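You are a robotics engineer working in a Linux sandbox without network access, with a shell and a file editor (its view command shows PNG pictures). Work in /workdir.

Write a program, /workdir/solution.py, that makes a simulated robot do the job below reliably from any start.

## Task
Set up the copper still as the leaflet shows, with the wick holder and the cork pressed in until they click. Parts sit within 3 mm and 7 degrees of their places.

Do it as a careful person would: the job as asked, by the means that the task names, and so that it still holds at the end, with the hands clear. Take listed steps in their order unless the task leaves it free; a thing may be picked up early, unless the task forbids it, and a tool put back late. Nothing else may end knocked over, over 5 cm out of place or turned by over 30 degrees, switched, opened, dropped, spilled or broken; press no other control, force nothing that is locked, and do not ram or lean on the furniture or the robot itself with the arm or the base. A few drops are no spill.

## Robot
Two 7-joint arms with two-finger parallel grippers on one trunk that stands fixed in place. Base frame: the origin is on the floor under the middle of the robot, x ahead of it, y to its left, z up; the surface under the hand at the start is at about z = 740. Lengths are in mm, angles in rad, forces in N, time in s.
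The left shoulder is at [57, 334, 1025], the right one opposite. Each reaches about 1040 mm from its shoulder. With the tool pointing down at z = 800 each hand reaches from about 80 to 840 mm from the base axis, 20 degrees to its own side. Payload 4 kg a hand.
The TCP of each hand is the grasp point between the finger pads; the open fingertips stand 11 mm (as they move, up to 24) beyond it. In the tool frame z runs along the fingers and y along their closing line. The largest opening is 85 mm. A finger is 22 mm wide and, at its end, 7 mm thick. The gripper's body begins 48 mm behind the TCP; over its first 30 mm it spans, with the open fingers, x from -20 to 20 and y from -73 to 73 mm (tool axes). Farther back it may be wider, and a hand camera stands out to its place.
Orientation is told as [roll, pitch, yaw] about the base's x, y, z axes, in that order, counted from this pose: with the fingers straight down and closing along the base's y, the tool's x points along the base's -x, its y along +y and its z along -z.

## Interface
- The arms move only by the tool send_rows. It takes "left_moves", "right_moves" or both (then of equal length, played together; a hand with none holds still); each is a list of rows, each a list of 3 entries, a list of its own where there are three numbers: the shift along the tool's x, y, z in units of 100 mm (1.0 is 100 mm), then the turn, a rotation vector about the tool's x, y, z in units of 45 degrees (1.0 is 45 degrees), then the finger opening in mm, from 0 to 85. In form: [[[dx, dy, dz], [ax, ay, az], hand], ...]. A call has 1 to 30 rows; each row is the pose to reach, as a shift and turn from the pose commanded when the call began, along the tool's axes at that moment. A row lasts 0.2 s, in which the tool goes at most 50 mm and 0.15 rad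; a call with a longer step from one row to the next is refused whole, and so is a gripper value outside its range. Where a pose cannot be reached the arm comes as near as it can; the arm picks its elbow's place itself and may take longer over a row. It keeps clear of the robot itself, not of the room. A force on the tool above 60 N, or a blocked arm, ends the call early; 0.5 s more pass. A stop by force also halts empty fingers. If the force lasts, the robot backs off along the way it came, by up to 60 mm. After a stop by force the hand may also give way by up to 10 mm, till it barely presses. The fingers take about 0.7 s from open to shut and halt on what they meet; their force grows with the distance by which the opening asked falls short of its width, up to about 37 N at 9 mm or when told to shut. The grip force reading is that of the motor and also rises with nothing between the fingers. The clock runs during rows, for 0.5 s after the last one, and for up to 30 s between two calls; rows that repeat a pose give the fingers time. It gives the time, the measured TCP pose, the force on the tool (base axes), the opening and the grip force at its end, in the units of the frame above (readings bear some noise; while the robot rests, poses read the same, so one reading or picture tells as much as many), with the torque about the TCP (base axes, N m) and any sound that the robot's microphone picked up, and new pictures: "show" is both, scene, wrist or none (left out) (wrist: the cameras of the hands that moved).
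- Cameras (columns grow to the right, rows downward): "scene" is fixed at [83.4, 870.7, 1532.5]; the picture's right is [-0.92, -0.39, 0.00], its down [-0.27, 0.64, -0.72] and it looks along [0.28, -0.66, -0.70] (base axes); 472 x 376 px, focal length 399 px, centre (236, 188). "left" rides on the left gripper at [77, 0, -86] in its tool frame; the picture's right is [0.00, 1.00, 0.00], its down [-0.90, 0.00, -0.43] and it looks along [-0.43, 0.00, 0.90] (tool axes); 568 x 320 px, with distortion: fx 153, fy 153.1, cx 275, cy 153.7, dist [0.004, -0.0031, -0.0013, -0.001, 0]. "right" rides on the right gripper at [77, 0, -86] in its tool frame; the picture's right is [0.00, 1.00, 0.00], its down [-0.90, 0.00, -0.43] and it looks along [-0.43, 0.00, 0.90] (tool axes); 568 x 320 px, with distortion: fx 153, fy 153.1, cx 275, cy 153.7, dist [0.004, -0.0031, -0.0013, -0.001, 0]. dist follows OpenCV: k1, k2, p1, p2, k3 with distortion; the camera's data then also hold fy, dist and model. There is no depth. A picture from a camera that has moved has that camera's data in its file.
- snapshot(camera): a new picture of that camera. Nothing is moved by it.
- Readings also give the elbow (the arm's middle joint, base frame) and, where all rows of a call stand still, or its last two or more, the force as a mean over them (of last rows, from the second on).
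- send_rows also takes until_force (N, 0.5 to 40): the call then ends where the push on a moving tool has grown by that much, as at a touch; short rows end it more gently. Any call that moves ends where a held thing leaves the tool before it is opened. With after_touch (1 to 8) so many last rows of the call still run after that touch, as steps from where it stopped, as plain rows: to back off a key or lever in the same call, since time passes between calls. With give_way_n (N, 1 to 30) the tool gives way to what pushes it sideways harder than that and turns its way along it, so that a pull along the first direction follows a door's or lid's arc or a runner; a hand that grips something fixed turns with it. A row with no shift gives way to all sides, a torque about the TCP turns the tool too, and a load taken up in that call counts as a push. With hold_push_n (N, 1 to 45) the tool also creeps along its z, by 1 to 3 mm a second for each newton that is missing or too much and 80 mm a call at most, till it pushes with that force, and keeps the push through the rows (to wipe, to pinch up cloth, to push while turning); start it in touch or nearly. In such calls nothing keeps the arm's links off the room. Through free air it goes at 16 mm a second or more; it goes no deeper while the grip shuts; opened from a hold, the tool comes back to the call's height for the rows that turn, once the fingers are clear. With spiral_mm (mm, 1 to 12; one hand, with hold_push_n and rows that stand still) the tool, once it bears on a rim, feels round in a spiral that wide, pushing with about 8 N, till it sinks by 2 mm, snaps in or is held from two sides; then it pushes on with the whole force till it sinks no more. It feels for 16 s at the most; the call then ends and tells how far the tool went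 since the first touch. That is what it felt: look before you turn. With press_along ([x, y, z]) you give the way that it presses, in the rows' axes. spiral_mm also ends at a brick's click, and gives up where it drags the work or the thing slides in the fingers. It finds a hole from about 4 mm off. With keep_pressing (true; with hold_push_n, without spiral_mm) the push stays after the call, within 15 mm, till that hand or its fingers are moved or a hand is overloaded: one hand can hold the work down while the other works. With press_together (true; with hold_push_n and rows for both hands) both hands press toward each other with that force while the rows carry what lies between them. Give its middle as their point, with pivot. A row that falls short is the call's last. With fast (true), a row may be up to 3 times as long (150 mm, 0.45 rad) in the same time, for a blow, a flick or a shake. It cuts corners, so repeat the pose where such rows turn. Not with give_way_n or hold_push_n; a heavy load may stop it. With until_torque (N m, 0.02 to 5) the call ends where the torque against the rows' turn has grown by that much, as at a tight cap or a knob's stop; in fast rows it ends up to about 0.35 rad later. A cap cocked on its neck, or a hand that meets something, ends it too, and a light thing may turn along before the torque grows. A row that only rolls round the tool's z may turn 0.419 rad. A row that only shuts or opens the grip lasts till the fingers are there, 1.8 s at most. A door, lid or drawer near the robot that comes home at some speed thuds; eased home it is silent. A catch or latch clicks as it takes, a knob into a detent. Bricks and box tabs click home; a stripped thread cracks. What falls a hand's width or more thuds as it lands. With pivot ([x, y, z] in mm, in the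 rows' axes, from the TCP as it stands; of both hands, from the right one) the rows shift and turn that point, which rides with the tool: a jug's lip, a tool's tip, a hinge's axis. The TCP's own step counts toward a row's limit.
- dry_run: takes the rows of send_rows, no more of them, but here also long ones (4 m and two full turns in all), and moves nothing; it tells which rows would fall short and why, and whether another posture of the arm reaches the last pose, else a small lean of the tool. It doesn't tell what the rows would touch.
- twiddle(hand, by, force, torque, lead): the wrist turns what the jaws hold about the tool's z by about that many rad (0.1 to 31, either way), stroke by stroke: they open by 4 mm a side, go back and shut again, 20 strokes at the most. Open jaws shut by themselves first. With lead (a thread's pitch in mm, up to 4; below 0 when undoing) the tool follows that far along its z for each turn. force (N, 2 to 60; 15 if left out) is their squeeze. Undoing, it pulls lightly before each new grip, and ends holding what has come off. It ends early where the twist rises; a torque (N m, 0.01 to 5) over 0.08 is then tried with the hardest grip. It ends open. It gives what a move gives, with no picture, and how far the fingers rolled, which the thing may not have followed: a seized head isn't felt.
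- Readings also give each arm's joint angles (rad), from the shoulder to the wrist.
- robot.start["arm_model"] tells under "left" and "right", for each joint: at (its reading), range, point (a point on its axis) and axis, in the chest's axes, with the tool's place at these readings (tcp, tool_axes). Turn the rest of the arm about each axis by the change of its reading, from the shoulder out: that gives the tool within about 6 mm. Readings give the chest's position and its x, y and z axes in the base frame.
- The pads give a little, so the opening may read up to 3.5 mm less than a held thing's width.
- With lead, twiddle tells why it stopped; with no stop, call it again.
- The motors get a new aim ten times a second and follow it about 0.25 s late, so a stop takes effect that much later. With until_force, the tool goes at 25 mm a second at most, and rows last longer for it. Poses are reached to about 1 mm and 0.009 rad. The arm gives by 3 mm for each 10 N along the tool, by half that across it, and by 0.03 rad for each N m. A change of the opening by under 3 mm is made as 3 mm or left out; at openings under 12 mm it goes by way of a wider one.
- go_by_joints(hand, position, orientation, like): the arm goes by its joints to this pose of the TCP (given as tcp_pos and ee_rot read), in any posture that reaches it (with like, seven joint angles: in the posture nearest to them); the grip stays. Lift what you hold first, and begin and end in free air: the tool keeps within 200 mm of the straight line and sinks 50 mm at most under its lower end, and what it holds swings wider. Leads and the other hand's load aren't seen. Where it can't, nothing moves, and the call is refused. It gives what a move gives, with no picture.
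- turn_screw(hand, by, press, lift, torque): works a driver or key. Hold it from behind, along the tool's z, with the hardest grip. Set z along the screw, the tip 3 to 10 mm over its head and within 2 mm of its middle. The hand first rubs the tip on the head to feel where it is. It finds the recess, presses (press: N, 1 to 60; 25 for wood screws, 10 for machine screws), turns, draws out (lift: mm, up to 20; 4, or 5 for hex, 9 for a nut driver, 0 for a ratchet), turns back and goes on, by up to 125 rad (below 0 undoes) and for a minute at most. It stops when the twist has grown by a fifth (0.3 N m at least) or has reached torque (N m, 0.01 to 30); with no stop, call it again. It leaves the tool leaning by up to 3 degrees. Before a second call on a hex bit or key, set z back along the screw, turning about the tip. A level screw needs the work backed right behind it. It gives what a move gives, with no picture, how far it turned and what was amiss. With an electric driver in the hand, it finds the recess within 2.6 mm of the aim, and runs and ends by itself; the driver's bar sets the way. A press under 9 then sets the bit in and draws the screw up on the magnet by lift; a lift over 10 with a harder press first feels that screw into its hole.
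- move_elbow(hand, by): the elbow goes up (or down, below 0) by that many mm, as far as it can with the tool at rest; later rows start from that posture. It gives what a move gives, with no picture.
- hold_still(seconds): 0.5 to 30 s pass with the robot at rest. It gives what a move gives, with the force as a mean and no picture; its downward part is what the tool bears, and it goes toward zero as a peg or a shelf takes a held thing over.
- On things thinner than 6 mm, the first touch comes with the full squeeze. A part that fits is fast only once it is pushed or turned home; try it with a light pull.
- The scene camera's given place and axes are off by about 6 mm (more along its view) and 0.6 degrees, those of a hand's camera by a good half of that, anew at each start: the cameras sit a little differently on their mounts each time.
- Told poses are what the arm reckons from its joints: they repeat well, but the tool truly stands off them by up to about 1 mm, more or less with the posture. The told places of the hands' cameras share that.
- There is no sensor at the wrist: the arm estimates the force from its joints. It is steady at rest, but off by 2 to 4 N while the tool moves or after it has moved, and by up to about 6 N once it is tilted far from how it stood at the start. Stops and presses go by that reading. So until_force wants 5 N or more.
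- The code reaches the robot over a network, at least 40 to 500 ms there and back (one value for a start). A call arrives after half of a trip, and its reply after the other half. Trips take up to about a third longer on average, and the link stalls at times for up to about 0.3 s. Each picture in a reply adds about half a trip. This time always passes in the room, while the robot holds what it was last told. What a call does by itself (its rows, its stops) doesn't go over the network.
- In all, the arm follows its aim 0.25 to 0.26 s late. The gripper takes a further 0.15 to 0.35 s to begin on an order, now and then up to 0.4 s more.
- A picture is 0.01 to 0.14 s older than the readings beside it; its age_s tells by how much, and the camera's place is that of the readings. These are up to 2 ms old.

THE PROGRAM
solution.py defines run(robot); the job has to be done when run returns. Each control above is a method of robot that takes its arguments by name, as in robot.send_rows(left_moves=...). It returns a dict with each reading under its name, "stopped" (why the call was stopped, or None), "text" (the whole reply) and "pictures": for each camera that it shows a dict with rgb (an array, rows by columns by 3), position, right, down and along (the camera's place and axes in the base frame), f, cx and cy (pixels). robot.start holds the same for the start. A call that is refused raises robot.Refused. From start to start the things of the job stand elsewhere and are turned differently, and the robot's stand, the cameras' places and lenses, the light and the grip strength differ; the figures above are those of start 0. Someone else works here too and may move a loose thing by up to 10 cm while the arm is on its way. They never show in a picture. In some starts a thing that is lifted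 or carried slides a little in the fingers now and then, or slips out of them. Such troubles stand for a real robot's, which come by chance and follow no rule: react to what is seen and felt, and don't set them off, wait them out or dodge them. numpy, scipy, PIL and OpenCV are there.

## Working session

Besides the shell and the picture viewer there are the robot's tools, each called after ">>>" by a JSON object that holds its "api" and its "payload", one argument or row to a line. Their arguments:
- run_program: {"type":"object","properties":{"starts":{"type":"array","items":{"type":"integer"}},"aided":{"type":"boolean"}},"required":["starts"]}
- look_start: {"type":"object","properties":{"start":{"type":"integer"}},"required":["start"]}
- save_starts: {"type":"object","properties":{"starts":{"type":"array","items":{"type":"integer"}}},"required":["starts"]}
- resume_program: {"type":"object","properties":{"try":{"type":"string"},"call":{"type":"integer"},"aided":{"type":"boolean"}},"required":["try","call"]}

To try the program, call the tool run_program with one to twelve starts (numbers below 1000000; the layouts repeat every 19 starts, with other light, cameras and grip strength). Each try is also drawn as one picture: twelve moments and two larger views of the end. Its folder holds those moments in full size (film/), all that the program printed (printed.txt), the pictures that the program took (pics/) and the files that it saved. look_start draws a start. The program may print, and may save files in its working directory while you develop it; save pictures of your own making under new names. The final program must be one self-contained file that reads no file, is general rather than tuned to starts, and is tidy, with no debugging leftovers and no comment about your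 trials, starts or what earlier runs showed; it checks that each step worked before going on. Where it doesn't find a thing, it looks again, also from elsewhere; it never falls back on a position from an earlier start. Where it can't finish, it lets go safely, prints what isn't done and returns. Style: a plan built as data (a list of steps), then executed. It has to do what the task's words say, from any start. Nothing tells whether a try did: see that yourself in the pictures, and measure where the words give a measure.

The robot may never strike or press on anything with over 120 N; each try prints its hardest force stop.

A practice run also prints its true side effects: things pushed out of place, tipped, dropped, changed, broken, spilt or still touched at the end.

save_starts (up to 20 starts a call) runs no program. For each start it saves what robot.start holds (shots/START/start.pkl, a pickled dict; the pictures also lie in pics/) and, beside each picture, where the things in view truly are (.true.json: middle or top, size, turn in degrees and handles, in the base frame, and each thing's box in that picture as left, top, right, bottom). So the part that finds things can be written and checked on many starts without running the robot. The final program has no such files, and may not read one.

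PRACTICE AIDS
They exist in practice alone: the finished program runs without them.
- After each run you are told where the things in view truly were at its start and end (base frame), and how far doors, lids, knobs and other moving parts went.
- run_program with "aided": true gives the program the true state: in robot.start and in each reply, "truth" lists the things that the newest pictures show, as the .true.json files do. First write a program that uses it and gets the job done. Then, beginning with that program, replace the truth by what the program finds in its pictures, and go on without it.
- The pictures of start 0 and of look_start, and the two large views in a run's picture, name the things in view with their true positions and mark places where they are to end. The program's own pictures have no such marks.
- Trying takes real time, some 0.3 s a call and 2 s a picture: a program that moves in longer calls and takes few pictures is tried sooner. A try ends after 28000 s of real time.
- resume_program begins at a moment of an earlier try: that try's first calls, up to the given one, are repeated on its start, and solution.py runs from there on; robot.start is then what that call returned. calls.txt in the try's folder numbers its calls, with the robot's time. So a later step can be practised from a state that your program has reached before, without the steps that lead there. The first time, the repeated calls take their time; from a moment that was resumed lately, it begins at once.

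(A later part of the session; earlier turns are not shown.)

```bash
cd /workdir && cat src/85_build.py
```

```text
# ---------------------------------------------------------------- handling the parts

PROUD = 3.0      # how far a part that has not clicked yet stands above its seat, roughly


def mouth_of(thing):
    """The piece of a thing that takes the next part, and the middle of its top in the thing's frame."""
    piece = PIPE_HEAD if thing.shape is PIPE else thing.shape
    return piece, np.r_[piece.lathes[0].origin[:2], piece.points[:, 2].max()]


class Builder(Crew):
    """Carries out the steps of the plan."""

    def __init__(self, robot):
        super().__init__(robot)
        self.plan = None      # the newest transfer
        self.relayed = set()      # the parts that have been set down on their way
        self.shaken = []      # the fitted parts that another one has got stuck on

    def nominal(self, name):
        return self.room.things["board"].pose @ pose(next(step.seat for step in PLAN if step.part == name))

    # -- looking closely

    def sight(self, thing, shape, shots, turns, span):
        """Corrects a thing's pose by pictures of it or of a piece of it; tells whether it shows there."""
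        place, support = fit_widely(shape, thing.pose, shots, self.others(thing), turns, span)
        note("sight", thing.name, round(support, 2), place[:3, 3] - thing.pose[:3, 3], round(np.degrees(turn_vector(place[:3, :3] @ thing.pose[:3, :3].T)[2]), 1), show=[(thing.name, place)], shots=len(shots))  # DEV
        if support > 0.3:
            thing.put(place)
        return support > 0.3

    def sight_board(self, hand, shot):
        board = self.room.things["board"]
        place, support = max((fit(BOARD, board.pose, [shot], (slack, slack, 2, 0, 0, slack / 300), self.others(board), spreads)
                              for slack, spreads in ((3, NARROW), (8, (9, *WIDE)))),
                             key=itemgetter(1))
        note("sight", "board", round(support, 2), place[:3, 3] - board.pose[:3, 3], round(np.degrees(wrap(yaw_of(place) - yaw_of(board.pose))), 1), show=[("board", place)])  # DEV
        if support < 0.3:
            self.find_board(hand)
            raise Trouble("the board has been moved")
        self.move_board(place)

    def mind_neighbours(self, shot):
        self.take_stock([shot])
        if self.room.missing:
            raise Trouble(f"the {' and the '.join(self.room.missing)} got out of place")

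    def locate(self, hand, thing, facing):
        """Looks at a loose thing and its neighbours from close above, and corrects its pose."""
        top = np.r_[thing.middle[:2], thing.body.high[2]]
        shots = [hand.look_at(top, 110 + thing.shape.reach / 2, slant, facing) for slant in (0.0, 0.55)]
        if not self.sight(thing, thing.shape, shots, KINDS[thing.name].period_at(thing.pose) > 0, 6):
            self.lose(thing)
        self.mind_neighbours(shots[0])

    def measure(self, hand, step, facing):
        """The pose in which a part fits the things that are to take it, as this hand's camera sees them."""
        if "board" in step.onto:
            shot = hand.look_at(carry(self.room.things["board"].pose, (*step.seat[:2], 25)), 140, 0.0, facing)
            self.sight_board(hand, shot)
            self.mind_neighbours(shot)
            return self.nominal(step.part)
        should, are = [], []
        for parent in (self.room.things[name] for name in step.onto):
            piece, mouth = mouth_of(parent)
            shot = hand.look_at(carry(parent.pose, mouth), 140, 0.0, facing)
            self.sight_board(hand, shot)
            self.mind_neighbours(shot)
            if not self.sight(parent, piece, [shot], False, 3):
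                self.inspect(hand, parent)
            should.append(carry(self.nominal(parent.name), mouth) * (1, 1, 0))
            are.append(carry(parent.pose, mouth) * (1, 1, 0))
            note("parent", parent.name, (are[-1] - should[-1])[:2])  # DEV
        centre, off = np.mean(should, 0), np.mean(are, 0) - np.mean(should, 0)
        yaw = np.cross(should - centre, np.subtract(are, should))[:, 2].sum() / (np.square(should - centre).sum() + 1)
        return moved(self.nominal(step.part), np.r_[off, UP * yaw], centre)

    def inspect(self, hand, thing, proud=0.0):
        """Makes sure that a thing sits where it was fitted, or stands proud of there by so much,
        if need be from more sides; corrects its pose."""
        hand.take_turn()
        shots, turns = [hand.look()], KINDS[thing.name].period > 0
        for slant, yaw, enough in ((0.0, 0.0, 0.5), (0.6, 1.5, 0.48), (0.6, -1.5, 0.42)):
            top = np.r_[thing.middle[:2], thing.body.high[2]]
            shots.append(hand.look_at(top, 125, slant, heading_of(shots[0].tool) + yaw))
            if not slant:
                self.sight_board(hand, shots[-1])
            for slack, spreads in ((2, NARROW), (4, WIDE)):
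                place, support = fit(thing.shape, shifted(thing.pose, UP * proud), shots,
                                     (slack, slack, 2, 0.04, 0.04, slack / 40 * turns), self.others(thing), spreads)
                off = carry(place, thing.shape.middle) - thing.middle
                note("inspect", round(support, 2), "moved", off, "off", place[:3, 3] - self.nominal(thing.name)[:3, 3], "tilt", round(np.degrees(tilt_of(place)), 1), show=[(thing.name, place)], shots=len(shots))  # DEV
                if support > enough and np.hypot(*off[:2]) < 3.5 and abs(off[2] - proud) < 5 and tilt_of(place) < 0.09:
                    thing.put(pose(thing.pose[:3, 3] + off * (1, 1, 0), yaw=yaw_of(place)))
                    return
        self.fitted.remove(thing.name)
        thing.put(place)
        if support < enough:
            self.lose(thing)
        raise Trouble(f"the {thing.name} does not sit in its place")

    # -- taking

    def hold_out(self, thing, plan):
        """One hand takes a part and holds it upright high above the table, where the other one has a good look at it."""
        hand = plan.hand
        self.pick(thing, plan)
        hand.travel(plan.end.place @ inverse(hand.hold))
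        hand.stand_by()
        shots = [hand.other.look_at(thing.middle, 150, slant, hand.side * yaw) for slant, yaw in ((0.7, 0.4), (0.7, 1.6), (0, 1))]
        starts = [thing.pose, hand.pose @ inverse(plan.hold.tool)]
        starts += [start @ pose((x, 0, z)) for start in starts for x in (-7, 7) for z in (-7, 7)]
        place, support = max((fit(thing.shape, start, shots, (4, 4, 4, 0.15, 0.15, 0.15), self.others(thing), WIDE)
                              for start in starts), key=itemgetter(1))
        note("held out", round(support, 2), (inverse(thing.pose) @ place)[:3, 3], np.degrees(turn_vector((inverse(thing.pose) @ place)[:3, :3])), show=[(thing.name, place)], shots=3)  # DEV
        if support < 0.3:
            raise Trouble(f"the {thing.name} does not show in the {hand.name} hand")
        thing.put(place)

    def outline_way(self, thing, step):
        """The next transfer that brings a thing toward its seat, and whether it gets there with it.  A part that
        has fallen over is stood up first if it can stand; one that can't be turned so far is turned part way,
        and the pipe, which lies too flat for that, goes from hand to hand."""
        kind, tilt, here = KINDS[thing.name], tilt_of(thing.pose), Site(self.room, thing, thing.pose)
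        if kind.stands and tilt > 0.1:
            there, direct = None, plan_tipping(self.hands, thing, here, np.arange(0, 0.7 * kind.brink, 0.3), 12)
        else:
            there = Site(self.room, thing, shifted(self.nominal(step.part), UP * step.drop), step.depth + 28)
            direct = plan_transfer(self.hands, here, there, 12)
        offer = not direct and thing.shape is PIPE and 0.1 < tilt < 2.4 and plan_handover(self.hands, thing, here, there, 24)
        if offer:
            self.hold_out(thing, offer)
            way = direct = plan_transfer([offer.hand.other], Site(self.room, thing, thing.pose), there, 20)
        else:
            awkward = not direct or direct.start.cost > 2 and thing.name not in self.relayed
            way = (awkward and plan_relay(self.hands, thing, here, there, direct.cost + 1 if direct else 22) or direct
                   or plan_tipping(self.hands, thing, here, np.arange(0.6, tilt - 0.4, 0.3), 18))
        if not way:
            raise Trouble(f"there is no way to take the {thing.name}")
        return way, bool(there) and way is direct

    def choose(self, thing, step):
        """The same, but planned on close views of both its ends."""
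        rough, final = self.outline_way(thing, step)
        hand, end = rough.hand, rough.end.place
        if final:
            end = shifted(self.measure(hand, step, heading_of(end @ rough.hold.tool)), UP * step.drop)
        self.locate(hand, thing, heading_of(rough.start.place @ rough.hold.tool))
        plan = plan_transfer([hand], Site(self.room, thing, thing.pose),
                             Site(self.room, thing, end, step.depth + 28 if final else 50), 20)
        if not plan:
            raise Trouble(f"the {thing.name} lies otherwise than it seemed")
        note("plan", "" if final else f"relay{np.degrees(tilt_of(end)):.0f}", plan.hand.name, np.array([plan.hold.cost, plan.start.cost, plan.end.cost]), "tilts", np.degrees([np.pi - tilt_of(b.place @ plan.hold.tool) for b in (plan.start, plan.end)]).round(), "w", plan.hold.width, plan.start.opening, plan.end.opening)  # DEV
        return plan, final

    def pick(self, thing, plan):
        hand, hold, place = plan.hand, plan.hold, plan.start.place
        tool, hand.opening = place @ hold.tool, plan.start.opening
        hand.travel(hand.clear_above(tool, 20))
        seen, support = fit(thing.shape, place, [hand.look()], 3 * ON_TABLE, self.others(thing))
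        note("hover", round(support, 2), (seen[:3, 3] - place[:3, 3]) @ tool[:3, :3], show=[(thing.name, seen)])  # DEV
        if support < 0.2 or np.linalg.norm(seen[:3, 3] - place[:3, 3]) > 4:
            self.lose(thing)
            raise Trouble(f"the {thing.name} has been moved")
        if hand.feel_to(tool, 5, 9) > 2.5:
            hand.rise()
            self.lose(thing)
            raise Trouble(f"the fingers met something on their way to the {thing.name}")
        e0 = (hand.pose[:3, 3] - tool[:3, 3]) @ tool[:3, :3]  # DEV
        hand.grip(0)
        note("grip", e0, (hand.pose[:3, 3] - tool[:3, 3]) @ tool[:3, :3], "gap", round(hand.gap - hold.width, 1), hand.reading("force"))  # DEV
        if not -4.5 < hand.gap - hold.width < 3:
            hand.grip(plan.start.opening)
            hand.rise()
            self.lose(thing)
            raise Trouble(f"the fingers did not get the {thing.name}")
        planned, seen = inverse(hold.tool), inverse(hand.pose) @ shifted(place, (seen - place)[:3, 3] / 2)
        miss = np.r_[carry(seen, hold.pivot) - carry(planned, hold.pivot), turn_vector(seen[:3, :3] @ planned[:3, :3].T)]
        hand.hold = moved(planned, miss * (1, 0, 1, 0, 1, 0), carry(planned, hold.pivot))      # the pads align the rest
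        hand.load = self.room.things.pop(thing.name, thing)
        self.haunts.setdefault(thing.name, [place, self.nominal(thing.name)])
        self.unracked.add(thing.name)
        self.plan = plan
        note("gripped")  # DEV
        if hand.other.load:
            hand.other.give_way()
        hand.rise()
        self.follow_slip(hand, hand.look())

    def follow_slip(self, hand, shot):
        """Corrects how the load sits in the fingers if a picture shows that it has slid; tells whether it has."""
        thing, plan = hand.load, self.plan
        pull = shot.tool[:3, :3] @ -(plan.start.place @ plan.hold.tool)[2, :3]
        place = slip_of(shot, thing.shape, thing.pose, plan.hold.pivot, pull)
        note("hold", "slid" if place is not None else "", "gap", round(hand.gap - plan.hold.width, 1), show=[(thing.name, thing.pose if place is None else place)])  # DEV
        if place is None:
            return False
        swung = not np.allclose(place[:3, :3], thing.pose[:3, :3])
        thing.put(place)
        hand.hold = inverse(shot.tool) @ place
        if swung:
            raise Trouble(f"the {thing.name} has swung in the fingers")
        return True

    # -- setting down

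    def bring_over(self, hand, place, height):
        """Holds the load above a place, by a height at least; returns the tool's pose for that place."""
        thing = hand.load
        for _ in range(3):
            hand.travel(hand.clear_above(place @ inverse(hand.hold), height))
            shot = hand.look()
            if not self.follow_slip(hand, shot):
                break
        frame = pose(carry(thing.pose, self.plan.hold.pivot), shot.tool[:3, :3])
        seen = fit(thing.shape, thing.pose, [shot], (0.2, 1, 0.2, 0.005, 0.005, 0.005), (), (2, 1.5, 1, 1), frame)[0]
        aside = carry(inverse(frame) @ seen, self.plan.hold.pivot)[1]
        note("aside", round(aside, 1))  # DEV
        hand.hold = shifted(hand.hold, (0, aside, 0))
        return place @ inverse(hand.hold)

    def lower(self, hand, tool, depth, enough, bearable, beyond=5):
        """Lowers the load into what takes it by a depth, till it touches down or the tool is beyond its pose.
        Where that isn't near enough to the pose it is coaxed on, and where it isn't even bearable
        the way in is felt for.  Returns how far above the pose it ends."""
        hand.feel_to(shifted(tool, UP * (depth + 3)), 5, 9)
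        left = hand.feel_to(shifted(tool, -UP * beyond), 1.3, 6) - beyond
        note("insert", "err", (hand.pose[:3, 3] - tool[:3, 3])[:2], "left", round(left, 1), hand.reading("force"), hand.reading("torque") * 100, hand.link.readings["stopped"] is not None)  # DEV
        for remedy, above in ((hand.push, enough), (hand.wiggle, enough), (partial(hand.push, spiral_mm=4), bearable)):
            if depth and left > above:
                t0 = hand.link.readings["t"]  # DEV
                remedy()
                left = hand.pose[2, 3] - tool[2, 3]
                note("wiggle" if remedy == hand.wiggle else "push" if remedy == hand.push else "spiral", hand.pose[:3, 3] - tool[:3, 3], hand.reading("force"), round(hand.link.readings["t"] - t0), said(hand.link.readings))  # DEV
        return left

    def let_go(self, hand, berth):
        thing, hand.load = hand.load, None
        thing.put(berth.place)
        self.room.add(thing)
        hand.grip(berth.opening)
        hand.rise()

    def set_down(self, hand, berth):
        """Leaves the load at a place on the table or in a rack.  The fingers open wide if it may topple."""
        depth = 10 * (carry(berth.place, hand.load.shape.points)[:, 2].min() > TABLE + 5)
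        tool = self.bring_over(hand, berth.place, 15)
        self.lower(hand, tool, depth, 2.5, 4)
        self.let_go(hand, replace(berth, opening=85) if tilt_of(berth.place) > 0.1 and hand.has_room(tool, 85) else berth)

    def put_back(self, hand):
        """Leaves the load where it was taken or, if that can't be, on an open spot; as it hangs if it has swung."""
        hand.take_turn()
        thing, start = hand.load, self.plan.start
        swung = np.linalg.norm(turn_vector((self.plan.hold.tool @ hand.hold)[:3, :3])) > 0.25
        lay, spots = carry(start.place, thing.shape.points), free_spots(self.room, thing)
        places = [start.place] if lay[:, 2].min() < TABLE + 25 and not swung else []
        for way, spot, yaw in itertools.product([thing.pose] if swung else [start.place, thing.pose], spots, range(6)):
            place = pose(rotation=turn(UP * yaw) @ way[:3, :3])
            points = carry(place, thing.shape.points)
            places.append(shifted(place, np.r_[spot - points.mean(0)[:2], TABLE - points[:, 2].min()]))
        for place in places:
            tool = place @ inverse(hand.hold)
            if hand.has_room(tool, start.opening) and hand.route(hand.clear_above(tool, 15), 10):
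                note("TROUBLE", "put back", "swung" * bool(swung))  # DEV
                self.set_down(hand, replace(start, place=place))
                return
        raise Trouble(f"there is no place for the {thing.name}")

    # -- fitting

    def insert(self, hand, step, berth):
        """Brings the load into its seat and, if it is one that clicks, tries to press it home at once."""
        thing, tool = hand.load, self.bring_over(hand, berth.place, step.depth + 4)
        if not hand.has_room(shifted(tool, UP * 2 * step.clicks), berth.opening):
            raise Trouble(f"the {step.part} has slid too far in the fingers")
        enough, bearable = (5.0, step.depth - 1.5) if step.clicks else np.minimum((2.5, 7), 0.55 * step.depth)
        left = self.lower(hand, tool, step.depth, enough, bearable, 0 if step.drop else 5)
        if left > bearable:
            self.shaken += step.onto
            raise Trouble(f"the {step.part} does not go in")
        if step.clicks:
            hand.bear_down(32, left + 4)
        off = (self.nominal(step.part) - berth.place)[:3, 3] * (1, 1, 0)
        off = unit(off) * min(np.linalg.norm(off), 2.5)
        if np.linalg.norm(off) > 0.5:      # so that the play of the joints does not add up
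            hand.send([shifted(hand.aim, off)] * 2)
            note("centre", off[:2], hand.reading("force"))  # DEV
        self.fitted.append(thing.name)
        self.let_go(hand, replace(berth, place=shifted(berth.place, off - UP * step.drop)))

    def press(self, hand, thing):
        """Pushes a part home with the fingertips, which shut a little above its shoulder."""
        shoulder, hand.opening = carry(thing.pose, KINDS[thing.name].grips[0].end), 24
        for lean, yaw in itertools.product((0, 0.2, -0.2, 0.4, -0.4), np.array([0, 1, -1, 2, -2, 3, -3, 4, -4, 6]) * np.pi / 6):
            axes, height = tool_axes(heading_of(hand.aim) + yaw + hand.failures, lean), 7.5 + 8 * abs(lean)
            tool = pose(shoulder + UP * height - axes[:, 2] * fingertip(0), axes)
            if hand.ease(hand.chain.posture(shifted(tool, UP * 20))) > LEEWAY + 0.1 and hand.has_room(tool, 24):
                break
        else:
            raise Trouble(f"the {thing.name} is out of reach")
        hand.travel(hand.clear_above(tool, 15))
        if hand.feel_to(tool, 3, 7) < 2:
            hand.grip(0)
            note("press", round(hand.gap, 1), lean, hand.reading("force"))  # DEV
            hand.bear_down(42, height + 2)
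            hand.grip(24)
        hand.rise()

    def fetch(self, step):
        """Brings a part into its seat, or else to where it can be taken better."""
        thing = self.room.things[step.part]
        if tilt_of(thing.pose) > 0.1:
            self.examine(thing)
        if (np.abs(thing.pose - self.nominal(step.part))[:3, 3] < (3, 3, 2)).all() and tilt_of(thing.pose) < 0.09:
            self.fitted.append(thing.name)
            return
        plan, final = self.choose(thing, step)
        self.pick(thing, plan)
        if final:
            self.insert(plan.hand, step, plan.end)
        else:
            self.relayed.add(thing.name)
            self.set_down(plan.hand, plan.end)

    def confirm(self, step, clicks):
        """Makes sure that a part sits in its seat, and presses it home if it should have clicked and has not."""
        hand, thing = self.plan.hand, self.room.things[step.part]
        if step.clicks and self.link.clicks == clicks:
            self.inspect(hand, thing, PROUD)
            self.press(hand, thing)
            if self.link.clicks == clicks:
                raise Trouble(f"the {step.part} does not click")
        self.inspect(hand, thing)

    def set_right(self):
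        """After a mishap: frees the hands, finds what has gone astray, and checks what may have been pulled out."""
        for hand in self.hands:
            if not hand.is_parked and (hand.adrift or hand.clearance(hand.aim, hand.boxes()) < ROOMY):
                hand.rise()
            if hand.load:
                self.put_back(hand)
        self.seek()
        while self.shaken:
            name = self.shaken.pop()
            if name in self.fitted:
                self.inspect(self.plan.hand, self.room.things[name])

    def carry_out(self, step):
        note("STEP", step.part)  # DEV
        trouble, clicks = Trouble(f"the {step.part} does not get to its place"), self.link.clicks
        for hand in self.hands:
            hand.failures = 0
        for _ in range(ATTEMPTS):
            try:
                self.set_right()
                for earlier in PLAN[:PLAN.index(step)]:
                    if earlier.part not in self.fitted:
                        self.carry_out(earlier)
                if step.part not in self.room.things:
                    self.room.missing[self.rack_of(step.part)], self.room.floor = None, TABLE + TALLEST
                    self.seek()
                if step.part not in self.room.things:
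                    trouble = Trouble(f"the {step.part} is not to be found")
                    break
                if step.part not in self.fitted:
                    self.fetch(step)
                if step.part in self.fitted:
                    return self.confirm(step, clicks)
            except Trouble as reason:
                trouble = reason
                for hand in self.hands:
                    hand.failures += not hand.is_parked
                note("TROUBLE", reason)  # DEV
        raise trouble

    def withdraw(self):
        """Puts down what a hand still holds and takes both away from the table."""
        for hand in sorted(self.hands, key=lambda hand: hand.is_parked):
            if self.room and not hand.is_parked:
                for action in (hand.rise, lambda: hand.load and self.put_back(hand), hand.park):
                    with contextlib.suppress(Trouble):
                        action()


def run(robot):
    builder = Builder(robot)
    try:
        builder.survey()
        for step in PLAN:
            builder.carry_out(step)
        print("The still is set up.")
    except Trouble as reason:
        print(f"Given up, as {reason}. Not fitted:", ", ".join(step.part for step in PLAN if step.part not in builder.fitted))
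    finally:
        builder.withdraw()
```

```bash
cd /workdir && cat src/00_head.py src/10_shape.py src/40_find.py; cat t98.py
```

```text
"""Sets up the copper still as its leaflet shows.

Lengths are in mm and angles in rad.  A pose is a 4 x 4 matrix.  The file goes
from shapes, over seeing and moving, to the plan (PLAN) and its execution (run).
"""
import contextlib
import itertools
from dataclasses import dataclass, field, replace
from functools import cached_property, lru_cache, partial
from operator import itemgetter

import cv2
import numpy as np
from scipy.spatial import cKDTree
from scipy.spatial.transform import Rotation

TABLE = 740.0
UP = np.array([0.0, 0.0, 1.0])
first = itemgetter(0)


# ---------------------------------------------------------------- poses

def unit(v):
    v = np.asarray(v, float)
    return v / np.maximum(np.linalg.norm(v, axis=-1, keepdims=True), 1e-12)


def wrap(angle, period=2 * np.pi):
    return (angle + period / 2) % period - period / 2


def turn(vector):
    return cv2.Rodrigues(np.asarray(vector, float))[0]


def turn_vector(rotation):
    return Rotation.from_matrix(rotation).as_rotvec()


def angle_about(axis, start, goal):
    """The turn about an axis that brings a vector square to it nearest to a goal."""
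    return np.arctan2(np.cross(start, goal) @ axis, start @ goal)


def pose(position=(0, 0, 0), rotation=None, yaw=0.0):
    result = np.eye(4)
    result[:3, :3] = turn(UP * yaw) if rotation is None else rotation
    result[:3, 3] = position
    return result


def inverse(p):
    return pose(-p[:3, :3].T @ p[:3, 3], p[:3, :3].T)


def carry(p, points):
    return np.asarray(points, float) @ p[:3, :3].T + p[:3, 3]


def shifted(p, by):
    return pose(p[:3, 3] + by, p[:3, :3])


def yaw_of(p):
    return np.arctan2(p[1, 0], p[0, 0])


def heading_of(tool):
    """The yaw of a tool, as tool_axes takes it."""
    return np.arctan2(-tool[0, 1], tool[1, 1])


def tilt_of(p):
    return np.arccos(np.clip(p[2, 2], -1, 1))


def across(axis):
    """Two unit vectors at right angles to the axis and to each other."""
    one = unit(np.cross([0, 1, 0] if abs(axis[1]) < 0.9 else [1, 0, 0], axis))
    return one, np.cross(axis, one)


def tool_axes(yaw, lean=0.0):
    """The tool's axes; with a lean above 0 the fingers point along the yaw."""
    return turn(UP * yaw) @ turn([0, -lean, 0]) @ np.diag([-1.0, 1.0, -1.0])


# ---------------------------------------------------------------- shapes

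GREEN, WOOD, COPPER, BRASS, IRON, STEEL, WHITE, BLUE, PURPLE, HOLE = range(10)
SHINY = (COPPER, BRASS, STEEL)


def mirrors_table(rays, normals, up):
    """Where a shiny face with these normals shows the table rather than its own colour."""
    return (rays - 2 * (rays * normals).sum(-1, keepdims=True) * normals) @ up < -0.05


@dataclass
class Lathe:
    """A turned surface: rows (radius, height, material of the face that follows),
    outward along the underside, up the outside and inward over the top."""
    rows: list
    origin: tuple = (0, 0, 0)
    axis: tuple = (0, 0, 1)
    exact: bool = True      # False: only a stand-in for the true surface, with no edges to fit


@dataclass
class Block:
    low: tuple
    high: tuple
    material: int


def rod(start, end, radius, material):
    along = np.subtract(end, start)
    length = np.linalg.norm(along)
    return Lathe([(radius, 0, material), (radius, length, material)], np.array(start, float), along / length)


def skin(low, high, step):
    """Points on the faces of a box, a step apart at most."""
    ticks = [np.linspace(a, b, int((b - a) / step) + 2) for a, b in zip(low, high)]
    grid = np.stack(np.meshgrid(*ticks), -1).reshape(-1, 3)
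    return grid[((grid == low) | (grid == high)).any(1)]


class Shape:
    """Turned surfaces and blocks in a frame of their own."""

    def __init__(self, *pieces):
        self.lathes = [p for p in pieces if isinstance(p, Lathe)]
        self.blocks = [p for p in pieces if isinstance(p, Block)]
        self.wooden = any(block.material == WOOD for block in self.blocks)
        faces = []
        for lathe in self.lathes:
            axis = unit(lathe.axis)
            for (r0, z0, material), (r1, z1, _) in zip(lathe.rows, lathe.rows[1:]):
                faces.append([*(lathe.origin + axis * z0), *axis, r0, r1 - r0, (z1 - z0) or 2e-3, material])
        faces = np.array(faces).reshape(-1, 10)
        self.base, self.axis = faces[:, :3], faces[:, 3:6]
        self.radius, self.widening, self.rise = faces[:, 6:9].T
        self.materials = np.r_[faces[:, 9], [b.material for b in self.blocks], -1].astype(int)
        self.points = self._surface(3.0)
        self.middle = (self.points.min(0) + self.points.max(0)) / 2
        self.centre = self.points.mean(0)      # of its mass, nearly
        self.reach = np.linalg.norm(self.points - self.middle, axis=1).max()

    def _surface(self, step):
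        clouds = []
        for base, axis, r, dr, dz in zip(self.base, self.axis, self.radius, self.widening, self.rise):
            e1, e2 = across(axis)
            for s in np.linspace(0, 1, int(np.hypot(dr, dz) / step) + 2):
                a = np.linspace(0, 2 * np.pi, int(6.3 * (r + s * dr) / step) + 1, endpoint=False)[:, None]
                clouds.append(base + axis * s * dz + (r + s * dr) * (np.cos(a) * e1 + np.sin(a) * e2))
        for block in self.blocks:
            clouds.append(skin(block.low, block.high, max(step, np.linalg.norm(np.subtract(block.high, block.low)) / 55)))
        cloud = np.vstack(clouds)
        return cloud[np.unique(np.round(cloud / (0.7 * step)), axis=0, return_index=True)[1]]

    def cast(self, eye, rays):
        """Distance to and number of the face that each unit ray meets first (inf and -1 for none)."""
        offset = eye - self.base
        oz, dz = (offset * self.axis).sum(1), rays @ self.axis.T
        slope = self.widening / self.rise
        r0 = self.radius + slope * oz
        a = 1 - dz ** 2 * (1 + slope ** 2)
        b = rays @ offset.T - dz * (oz + slope * r0)
        c = (offset ** 2).sum(1) - oz ** 2 - r0 ** 2
        with np.errstate(all="ignore"):
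            root = np.sqrt(b * b - a * c)
            hits = np.full(a.shape, np.inf)
            for t in ((-b - root) / a, (-b + root) / a):
                s = (oz + t * dz) / self.rise
                hits = np.where((s >= 0) & (s <= 1) & (t > 0) & (t < hits), t, hits)
            columns = [hits]
            for block in self.blocks:
                t0, t1 = (block.low - eye) / rays, (block.high - eye) / rays
                enter, leave = np.minimum(t0, t1).max(1), np.maximum(t0, t1).min(1)
                columns.append(np.where((enter <= leave) & (enter > 0), enter, np.inf)[:, None])
        hits = np.hstack(columns)
        distance = hits.min(1)
        return distance, np.where(np.isfinite(distance), hits.argmin(1), -1)

    def normals(self, points, faces):
        """The outward normals at points on turned faces."""
        faces = np.clip(faces, 0, len(self.base) - 1)
        offsets, axes = points - self.base[faces], self.axis[faces]
        outward = unit(offsets - axes * (offsets * axes).sum(1, keepdims=True))
        return unit(outward * self.rise[faces, None] - axes * self.widening[faces, None])

    def outline(self, eye, up, step):
        """Points on the creases and the contour that face the eye, the lines' ways there,
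        and how plainly they show (up to 1)."""
        points, ways, plain = [], [], []

        def line(start, end, how_plain=1.0):
            count = max(1, int(np.linalg.norm(end - start) / step))
            points.append(start + np.outer((np.arange(count) + 0.5) / count, end - start))
            ways.append(np.tile(unit(end - start), (count, 1)))
            plain.append(np.full(count, how_plain))

        for lathe in (lathe for lathe in self.lathes if lathe.exact):
            axis = unit(lathe.axis)
            e1, e2 = across(axis)
            rows = np.array(lathe.rows, float)
            local = np.array([e1, e2, axis]) @ (eye - lathe.origin)
            away, bearing = np.hypot(local[0], local[1]) + 1e-9, np.arctan2(local[1], local[0])
            run = unit(np.diff(rows[:, :2], axis=0))
            limit = run[:, 1] * rows[:-1, 0] + run[:, 0] * (local[2] - rows[:-1, 1])
            for i, (r, z, material) in enumerate(rows):
                if r > 0.5 and 0 < i < len(run):
                    a = np.linspace(0, 2 * np.pi, max(8, int(6.3 * r / step)), endpoint=False)
                    facing = [run[k, 1] * away * np.cos(a - bearing) > limit[k] for k in (i - 1, i)]
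                    crease = run[i - 1] @ run[i] < 0.75 or rows[i - 1, 2] != material
                    shows = (facing[0] | facing[1]) if crease else (facing[0] != facing[1])
                    out = np.outer(np.cos(a[shows]), e1) + np.outer(np.sin(a[shows]), e2)
                    points.append(lathe.origin + axis * z + r * out)
                    ways.append(np.outer(np.cos(a[shows]), e2) - np.outer(np.sin(a[shows]), e1))
                    rays, bright = unit(points[-1] - eye), False
                    for k, seen in zip((i - 1, i), facing):
                        normals = out * run[k, 1] - axis * run[k, 0]
                        dim = mirrors_table(rays, normals, up) if rows[k, 2] in SHINY else normals @ up < 0.2
                        bright = bright | (seen[shows] & ~dim)
                    plain.append(np.where(bright, 1.0, 0.25))
                if i < len(run) and run[i, 1] > 0 and abs(limit[i]) < run[i, 1] * away:
                    for side in (-1, 1):
                        a = bearing + side * np.arccos(limit[i] / (run[i, 1] * away))
                        out = np.cos(a) * e1 + np.sin(a) * e2
                        line(*(lathe.origin + axis * h + out * q for q, h, _ in rows[i:i + 2]),
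                             0.6 if material in SHINY else 1.0)
        for block in self.blocks:
            (x0, y0, _), (x1, y1, top) = block.low, block.high
            corners = np.array([[x0, y0, top], [x1, y0, top], [x1, y1, top], [x0, y1, top]], float)
            for i in range(4):
                line(corners[i - 1], corners[i])
        points, ways, plain = np.vstack(points), np.vstack(ways), np.concatenate(plain)
        distance = np.linalg.norm(points - eye, axis=1)
        shows = self.cast(eye, unit(points - eye))[0] > distance - 1.5
        return points[shows], ways[shows], plain[shows]



# ---------------------------------------------------------------- finding things by their colours

# Per material: mean and spread of brightness, redness and blueness (logarithmic, against the table's green).
TINTS = [(GREEN, (-0.15, 0.00, 0.00), (0.55, 0.06, 0.06)),
         (WOOD, (0.42, 0.54, -0.08), (0.30, 0.06, 0.06)),
         (WOOD, (0.70, 0.51, -0.17), (0.22, 0.07, 0.05)),
         (COPPER, (0.15, 0.93, -0.35), (0.55, 0.15, 0.13)),
         (COPPER, (-0.75, 1.60, -0.25), (0.50, 0.45, 0.25)),
         (BRASS, (0.25, 0.54, -0.65), (0.55, 0.12, 0.28)),
         (IRON, (-0.75, 0.27, 0.18), (0.40, 0.09, 0.08)),
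         (STEEL, (0.62, 0.31, 0.21), (0.35, 0.06, 0.06)),
         (WHITE, (1.38, 0.33, 0.26), (0.27, 0.06, 0.06)),
         (BLUE, (-0.40, -0.06, 1.10), (0.50, 0.16, 0.32)),
         (PURPLE, (0.05, 0.45, 0.73), (0.35, 0.08, 0.17)),
         (HOLE, (-1.50, 0.45, -0.25), (0.45, 0.50, 0.60))]


def materials_in(shot):
    """For each pixel, how much it looks like each material (0 to 255)."""
    logs = np.log(shot.rgb.astype(np.float32) + 6)
    red, green, blue = np.moveaxis(logs, -1, 0)
    table = (green - red > 0.12) & (green - blue > 0.08) & ~shot.blind
    logs -= np.median(logs[table if table.sum() > 200 else ~shot.blind], axis=0)
    tint = logs @ np.array([[1 / 3, 1, 0], [1 / 3, -1, -1], [1 / 3, 0, 1]], np.float32)
    tint[shot.rgb.min(2) > 243] = (1.15, 0.33, 0.25)      # glare
    likeness = np.zeros((*green.shape, HOLE + 1), np.float32)
    for material, mean, spread in TINTS:
        away = (tint - np.float32(mean)) / np.float32(spread)
        likeness[..., material] += (1 + np.einsum("ijk,ijk->ij", away, away) / 4) ** -3
    likeness /= likeness.sum(2, keepdims=True) + 0.01
    likeness[..., COPPER] += 0.5 * likeness[..., HOLE]
    likeness[..., [STEEL, WHITE]] += 0.5 * likeness[..., [WHITE, STEEL]]
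    return (255 * likeness).astype(np.uint8)


@lru_cache(maxsize=None)
def top_view(shape, rest):
    """Points on what shows of a resting shape from above and on the table round it,
    with their materials and their shares in the whole."""
    rest = np.reshape(rest, (4, 4))
    cloud = carry(rest, shape.points)
    low, high = cloud.min(0)[:2], cloud.max(0)[:2]
    step = max(1.0, (high - low).max() / 150)
    rim = int(np.ceil(max(6.0, shape.reach / 12) / step))
    ticks = [np.arange(a - step * (rim + 1), b + step * (rim + 2), step) for a, b in zip(low, high)]
    grid = np.stack(np.meshgrid(*ticks, [0.0], indexing="ij"), -1).reshape(-1, 3)
    eye = np.array([*(low + high) / 2, 2e4])
    rays = unit(grid - eye)
    distance, faces = shape.cast(carry(inverse(rest), eye), rays @ rest[:3, :3])
    material = shape.materials[faces]
    solid = (material >= 0).reshape(len(ticks[0]), -1).astype(np.uint8)
    gaps = cv2.distanceTransform(1 - solid, cv2.DIST_L2, 3).ravel()
    grid[material >= 0] = (eye + rays * np.where(material >= 0, distance, 0)[:, None])[material >= 0]
    material[(gaps > rim / 3) & (gaps <= rim)] = GREEN
    chosen, shares = [], []
    for m in np.unique(material[material >= 0]):
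        every = np.flatnonzero(material == m)
        some = np.random.default_rng(0).permutation(every)[:90]
        chosen += list(some)
        shares += [(1 if m == GREEN else len(every) / solid.sum()) / len(some)] * len(some)
    return grid[chosen], material[chosen], np.array(shares)


def wooden_and_other(things):
    """The things that a part may lie on as on the table, and the rest."""
    return [thing for thing in things if thing.shape.wooden], [thing for thing in things if not thing.shape.wooden]


def slide(shape, place, shots, span, hiders=()):
    """Shifts a shape over the table, by the span at most, to where the pictures' colours suit it best:
    its own within its outline, the ground's round it.  Returns how well they do (up to 1) and the pose."""
    ticks = np.linspace(-span, span, 11 if span else 1)
    shifts = np.stack(np.meshgrid(ticks, ticks, [0.0]), -1).reshape(-1, 1, 3)
    sums, weights = np.outer((0, 5.0), np.ones(len(shifts))), np.full((2, len(shifts)), 8.0)
    wooden, other = wooden_and_other(hiders)
    for shot in shots:
        wood = shot.cover([thing.body.points[::9] for thing in wooden], 0)
        flat = shot.project(carry(place, shape.points[::5]))
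        low, high = np.clip([flat.min(0), flat.max(0)], -100, 700)
        step = max(np.sqrt(np.prod(high - low + 1)) / 19, 1)
        rim = 1.4 * step + 3
        grid = np.stack(np.meshgrid(*[np.arange(a - rim, b + rim + 1, step) for a, b in zip(low, high)]), -1)
        rays = shot.rays(grid.reshape(-1, 2))
        distance, faces = shape.cast(carry(inverse(place), shot.eye), rays @ place[:3, :3])
        solid, material = faces >= 0, shape.materials[faces]
        gaps = step * cv2.distanceTransform((~solid).reshape(grid.shape[:2]).astype(np.uint8), cv2.DIST_L2, 3).ravel()
        points = shot.eye + rays * np.where(solid, distance, np.linalg.norm(carry(place, shape.middle) - shot.eye))[:, None]
        clear = ~hidden(points, shot.eye, wooden)
        clear &= ~hidden(np.where(solid[:, None], points, shot.eye + 2000 * rays), shot.eye, other)
        clear &= (material != STEEL) | ~mirrors_table(
            rays @ place[:3, :3], shape.normals(carry(inverse(place), points), faces), place[2, :3])
        own = np.setdiff1d(material, (-1, HOLE))
        for k, chosen in enumerate((clear & solid, clear & (gaps > 2.2) & (gaps < rim))):
            pixels = shot.project(points[chosen] + shifts)
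            seen = shot.sees(pixels)
            u, v = np.moveaxis(np.round(pixels).astype(int) * seen[..., None], -1, 0)
            shown = shot.materials[v, u] / np.float32(255)
            shown[..., GREEN] += wood[v, u] * shown[..., WOOD]
            shown[..., WOOD] *= ~wood[v, u]
            if k:
                suits = 0.6 * shown[..., GREEN] + 0.4 * (1 - shown[..., own].max(2, initial=0))
            else:
                suits = 0.4 * (1 - shown[..., GREEN]) + 0.6 * shown[:, np.arange(chosen.sum()), material[chosen]]
            sums[k], weights[k] = sums[k] + (suits * seen).sum(1), weights[k] + seen.sum(1)
    scores = (sums / weights).sum(0) - 1
    return scores.max(), shifted(place, shifts[scores.argmax(), 0])


def coincidence(shape, place, shots, hiders):
    """How far a shape's silhouette coincides with what stands out from the table round it (up to 1)."""
    both, either, offsets = 0.0, 1.0, shape.points[::5] - shape.centre
    for shot in shots:
        around = shot.cover([carry(place, shape.centre + 1.2 * np.vstack([offsets, -offsets]))], 3) & ~shot.blind
        v, u = np.nonzero(around)
        v, u = [index[::1 + len(v) // 2000] for index in (v, u)]
        rays = shot.rays(np.c_[u, v])
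        clear = ~hidden(shot.eye + 2000 * rays, shot.eye, hiders)
        solid = shape.cast(carry(inverse(place), shot.eye), rays @ place[:3, :3])[1] >= 0
        other = shot.materials[v, u, GREEN] < 60
        both, either = both + (solid & other & clear).sum(), either + ((solid | other) & clear).sum()
    return both / either


def agreement(shot, shape, places):
    """How well a picture's edges and colours agree with a held shape at each of these places,
    of which the first is the expected one."""
    flat = shot.project(np.vstack([carry(place, shape.points[::9]) for place in places[::3]]))
    low, high = np.clip([flat.min(0) - 2, flat.max(0) + 2], 0, shot.size)
    step = max(np.sqrt(np.prod(high - low + 1)) / 45, 1)
    grid = np.stack(np.meshgrid(*[np.arange(a, b, step) for a, b in zip(low, high)]), -1).reshape(-1, 2)
    grid = grid[shot.sees(grid)]
    rays, shown, sums = shot.rays(grid), shot.materials[tuple(np.round(grid).astype(int).T[::-1])] / 255, []
    for place in places:
        eye = carry(inverse(place), shot.eye)
        step = max(1.5 * np.linalg.norm(eye - shape.middle) / shot.lens[0, 0], shape.reach / 40)
        points, ways, plain = shape.outline(eye, place[2, :3], step)
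        pixels = shot.project(carry(place, points))
        u, v = unit(shot.project(carry(place, points + 0.1 * ways)) - pixels).T
        edges = (sample(shot.grain, pixels[None])[0] * np.c_[v * v - u * u, -2 * u * v]).sum(1)
        weights = shot.sees(pixels) * np.maximum(plain, 0.5) * (0.1 + np.abs(u))
        faces = shape.cast(eye, rays @ place[:3, :3])[1]
        solid = faces >= 0
        colours = shown[solid, shape.materials[faces[solid]]] - 2 * shown[solid, GREEN]
        sums.append(((edges - 0.1) @ weights, (colours - 0.15).sum(), weights.sum() + 3, solid.sum() + 10))
    sums = np.array(sums)
    return (sums[:, :2] / sums[0, 2:]).sum(1)


def slip_of(shot, shape, place, pivot, pull):
    """The pose of a held shape if a picture shows that it has slid between the pads, along an earlier
    pull or straight down, or that its weight has swung it about the pivot; else None."""
    centre, axis = carry(place, pivot), shot.tool[:3, 1]
    lever = np.linalg.norm(shape.points - pivot, axis=1).max()
    ways = [unit(way - axis * (axis @ way)) for way in np.linspace(pull, -UP, 1 + int(3 * abs(1 + pull[2]) ** 0.5))]
    tried = [(0.0, shifted(place, way * by)) for way in ways for by in (0, -1, 1, -2, 2, 3)]
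    tried += [(0.05, shifted(place, way * by)) for way in ways for by in range(4, 15)]
    if np.linalg.norm(np.cross(carry(place, shape.centre) - centre, axis)) > 20:
        tried += [(0.3, moved(place, np.r_[0, 0, 0, axis * sign * by], centre)) for sign in (-1, 1)
                  for by in np.arange(4.5 / min(lever, 40), 0.5 + lever / 150, min(0.06, 2 / lever))]
    doubts, places = zip(*tried)
    scores = agreement(shot, shape, places) - doubts
    best = scores.argmax()
    note("slip", round(scores[np.array(doubts) > 0].max() - scores[np.array(doubts) == 0].max(), 2), (inverse(place) @ places[best])[:3, 3], np.degrees(turn_vector(places[best][:3, :3] @ place[:3, :3].T) @ axis).round()) if doubts[best] else 0  # DEV
    return places[best] if doubts[best] else None


def best_views(shots, cloud, count):
    """The few pictures that show a cloud of points best: whole, from near and steeply."""
    def worth(shot):
        way = shot.eye - cloud.mean(0)
        return shot.sees(shot.project(cloud[::7])).mean() ** 3 * way[2] ** 2 / np.linalg.norm(way) ** 3
    return sorted(shots, key=worth)[::-1][:count]


class Evidence:
    """Which material the pictures show at each cell of a stretch of the table, level by level.
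    Steep and near views count most.  What known things cover in a picture doesn't count,
    but their bare wood counts as table."""

    def __init__(self, shots, low, high, cell, height, known=(), table=None):
        self.low, self.cell, self.rise = np.array(low, float), cell, 2.4 * cell
        self.counts = np.ceil((np.subtract(high, low)) / cell).astype(int)
        views, (wooden, other) = [], wooden_and_other(known)
        covered = [thing.body.points for thing in other]
        covered += [carry(thing.pose, Shape(lathe).points) for thing in wooden for lathe in thing.shape.lathes]
        for shot in shots:
            rays = shot.rays(np.stack(np.meshgrid(*map(np.arange, shot.size)), -1))
            steep, above = np.maximum(-rays[..., 2], 0.01), shot.eye[2] - TABLE
            weight = steep ** 8 * (300 / above) ** 2
            weight[shot.blind | shot.cover(covered, 1)] = 0
            materials, wood = shot.materials.copy(), shot.cover([thing.body.points for thing in wooden], 1)
            materials[wood, GREEN], materials[wood, WOOD] = materials[wood, GREEN] + materials[wood, WOOD], 0
            if table is not None:      # the walls tell nothing
                lands = shot.eye[:2] + rays[..., :2] * (above / steep)[..., None]
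                materials = materials * ((lands > table.min(0) + (-200, 9)) & (lands < table.max(0) - 9)).all(2)[..., None]
            views.append((shot, materials, weight.astype(np.float32)))
        self.levels = np.stack([self._level(views, TABLE + self.rise * k) for k in range(int(height / self.rise) + 2)])
        self.ground = np.ones(self.counts, bool) if table is None else self.inside(table)      # for a thing's middle
        for thing in other:
            self.rule_out(self.inside(thing.body.points))

    def _level(self, views, z):
        total = np.zeros((*self.counts, HOLE + 1), np.float32)
        weights = np.full(self.counts, 1e-4, np.float32)
        for shot, materials, weight in views:
            span = 2.4 * (shot.eye[2] - z) * np.array([[-1], [1]])
            start, end = np.clip((shot.eye[:2] + span - self.low) / self.cell, 0, self.counts).astype(int)
            if (end > start).all():
                x, y = self.low + start * self.cell
                warp = shot.matrix @ [[0, self.cell, x], [self.cell, 0, y], [0, 0, z], [0, 0, 1]]
                seen, heft = [cv2.warpPerspective(image, warp, tuple(map(int, (end - start)[::-1])),
                                                  flags=cv2.WARP_INVERSE_MAP | cv2.INTER_LINEAR)
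                              for image in (materials, weight)]
                window = tuple(map(slice, start, end))
                total[window] += seen * heft[..., None]
                weights[window] += heft
        shares = np.moveaxis(total / weights[..., None], -1, 0) * (100 / 255)
        shares[1:] -= 0.5 * shares[GREEN]
        return shares.astype(np.int8)

    def table(self):
        """The corners of the rectangle round the largest green patch, or None."""
        mask = cv2.morphologyEx((self.levels[0, GREEN] > 50).astype(np.uint8), cv2.MORPH_OPEN, np.ones((3, 3)))
        _, labels, stats, _ = cv2.connectedComponentsWithStats(mask)
        if len(stats) < 2:
            return None
        cells = np.argwhere(labels == 1 + stats[1:, cv2.CC_STAT_AREA].argmax())
        return self.low + self.cell * cv2.boxPoints(cv2.minAreaRect(cells.astype(np.float32)))

    def inside(self, points):
        """The cells within the convex hull of these points of the room."""
        cells = np.round((points[:, :2] - self.low) / self.cell).astype(np.int32)
        return cv2.fillConvexPoly(np.zeros(self.counts, np.uint8), cv2.convexHull(cells[:, ::-1].copy()), 1) > 0

    def rule_out(self, cells):
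        """Nothing more is to be found in these cells."""
        self.levels[:, GREEN, cells] = 80
        self.levels[:, GREEN + 1:, cells] = -50
        self.ground[cells] = False

    def spots(self, count):
        """The middles of the few largest patches on the table that are not green and not yet explained."""
        other = self.levels[1:6, GREEN + 1:].clip(0).sum(1, dtype=np.int16).max(0) > 55
        mask = cv2.morphologyEx((other & self.ground).astype(np.uint8), cv2.MORPH_OPEN, np.ones((3, 3)))
        _, _, stats, middles = cv2.connectedComponentsWithStats(mask)
        width = np.minimum(stats[1:, cv2.CC_STAT_WIDTH], stats[1:, cv2.CC_STAT_HEIGHT])
        return [np.r_[self.low + self.cell * middles[1 + i, ::-1], TABLE + 15] for i in np.argsort(-width)[:count]]

    def matches(self, shape, rest, period, count):
        """The best few places of a shape that rests so, as (score up to 1, pose).
        period: the turn about the vertical after which it looks the same (0 for any)."""
        points, materials, shares = top_view(shape, tuple(rest.ravel()))
        levels = np.clip(np.round(points[:, 2] / self.rise).astype(int), 0, len(self.levels) - 1)
        main = materials == np.bincount(materials, shares * np.where(materials == HOLE, 0.05, materials != GREEN)).argmax()
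        crowd = [np.sort(np.linalg.norm(points[main] - p, axis=1))[:20].sum() for p in points[main]]
        anchor = np.flatnonzero(main)[np.argmin(crowd)]
        stride = 1 + int(shape.reach / 15 / self.cell)
        seeds = cv2.dilate((self.levels[levels[anchor], materials[anchor]] > 25).astype(np.uint8), np.ones((3, 3)))
        seeded = np.argwhere(seeds[::stride, ::stride]) * stride
        steps = np.array([self.counts[1], 1])
        planes = (levels * (HOLE + 1) + materials) * self.counts.prod()
        turns = max(1, int(period * shape.reach / (1.6 * self.cell * stride)))
        parts = np.float32(np.c_[materials == GREEN, materials != GREEN] * shares[:, None] / 100)
        found = []
        for yaw in np.arange(turns) * period / turns:
            offsets = (points - points[anchor]) @ turn(UP * yaw).T
            middle = np.round(offsets[materials != GREEN, :2].mean(0) / self.cell).astype(int)
            cells = seeded[self.ground.take((seeded + middle) @ steps, mode="clip")]
            picks = (cells @ steps)[:, None] + planes + np.round(offsets[:, :2] / self.cell).astype(int) @ steps
            scores = (self.levels.take(picks, mode="clip") @ parts).clip(0).prod(1)
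            origins = self.low + cells * self.cell - (turn(UP * yaw) @ points[anchor])[:2]
            found.append(np.c_[scores, origins, np.full(len(cells), yaw)][np.argsort(-scores)[:400]])
        found, best = np.vstack(found), []
        while len(found) and len(best) < count:
            score, x, y, yaw = found[found[:, 0].argmax()]
            best.append((score, pose((x, y, TABLE), yaw=yaw) @ rest))
            found = found[(np.hypot(*(found[:, 1:3] - (x, y)).T) > max(12, shape.reach / 3))
                          | (abs(wrap(found[:, 3] - yaw, period or 1)) > 0.7)]
        return best
# held parts: 6-dof fit in the last hover picture, in the tool's frame at the pivot
from nv import *
import pickle,os
def cases(runs):
 out=[]
 for run in runs:
  for d in sorted(glob.glob(f'runs/{run}_*')):
   log=readlog(d[5:]);step='';final=False;pic=None;c=None
   for name,k,r in log:
    if name!='note':
        for a,p in r.get('pictures',{}).items():
            if a!='scene': pic=(a,p,{x:y for x,y in r.items() if x!='pictures'})
        if name!='snapshot': last=r
        continue
    w=k['what']
    if w=='STEP': step=k['line'].split(' ',2)[2]
    if w=='plan': final='relay' not in k['line']
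    if w=='TROUBLE': final=False
    if w=='aside' and final and k['state']['loads']: c=dict(run=d[-3:],pic=pic,st=k['state'],step=step,n=k['line'].split()[0])
    if w=='insert' and c:
        a=c['pic'][0];c['left']=float(re.search(r'left (\S+)',k['line'])[1]);c['bind']=last[a+'_finger_gap']-c['pic'][2][a+'_finger_gap'];out.append(c);c=None
 return out
if not os.path.exists('held.pkl'): pickle.dump(cases(['016','017','018','019','020']),open('held.pkl','wb'))
C=pickle.load(open('held.pkl','rb'))
def shot_of(c):
    a,p,r=c['pic'];s=Shot(p,toolpose(r,a),r[a+'_finger_gap'],Mount(c['st']['fix'][a]),True);nm,hold,piv=c['st']['loads'][a]
    return s,shape_of(nm),s.tool@hold,piv
if __name__=='__main__':
  for c in C:
    if not re.search(sys.argv[1],c['step']): continue
    s,sh,P,piv=shot_of(c);fr=pose(carry(P,piv),s.tool[:3,:3])
    s0=fit(sh,P,[s],(.2,1,.2,.005,.005,.005),(),(2,1.5,1,1),fr)[1]
    F,sup=max((fit(sh,moved(P,np.r_[0,0,0,s.tool[:3,1]*b],fr[:3,3]),[s],(1.5,.7,2,.03,.08,.02),(),(4,3,2,1.5,1,1),fr) for b in(0,-.07,.07)),key=lambda x:x[1])
    print(c['run'],f'{s0:.2f} {sup:.2f}',carry(inverse(fr)@F,piv).round(1),np.degrees(turn_vector(F[:3,:3]@P[:3,:3].T)@s.tool[:3,:3]).round(1),c['left'],'BIND'*(c['bind']>.25))
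```

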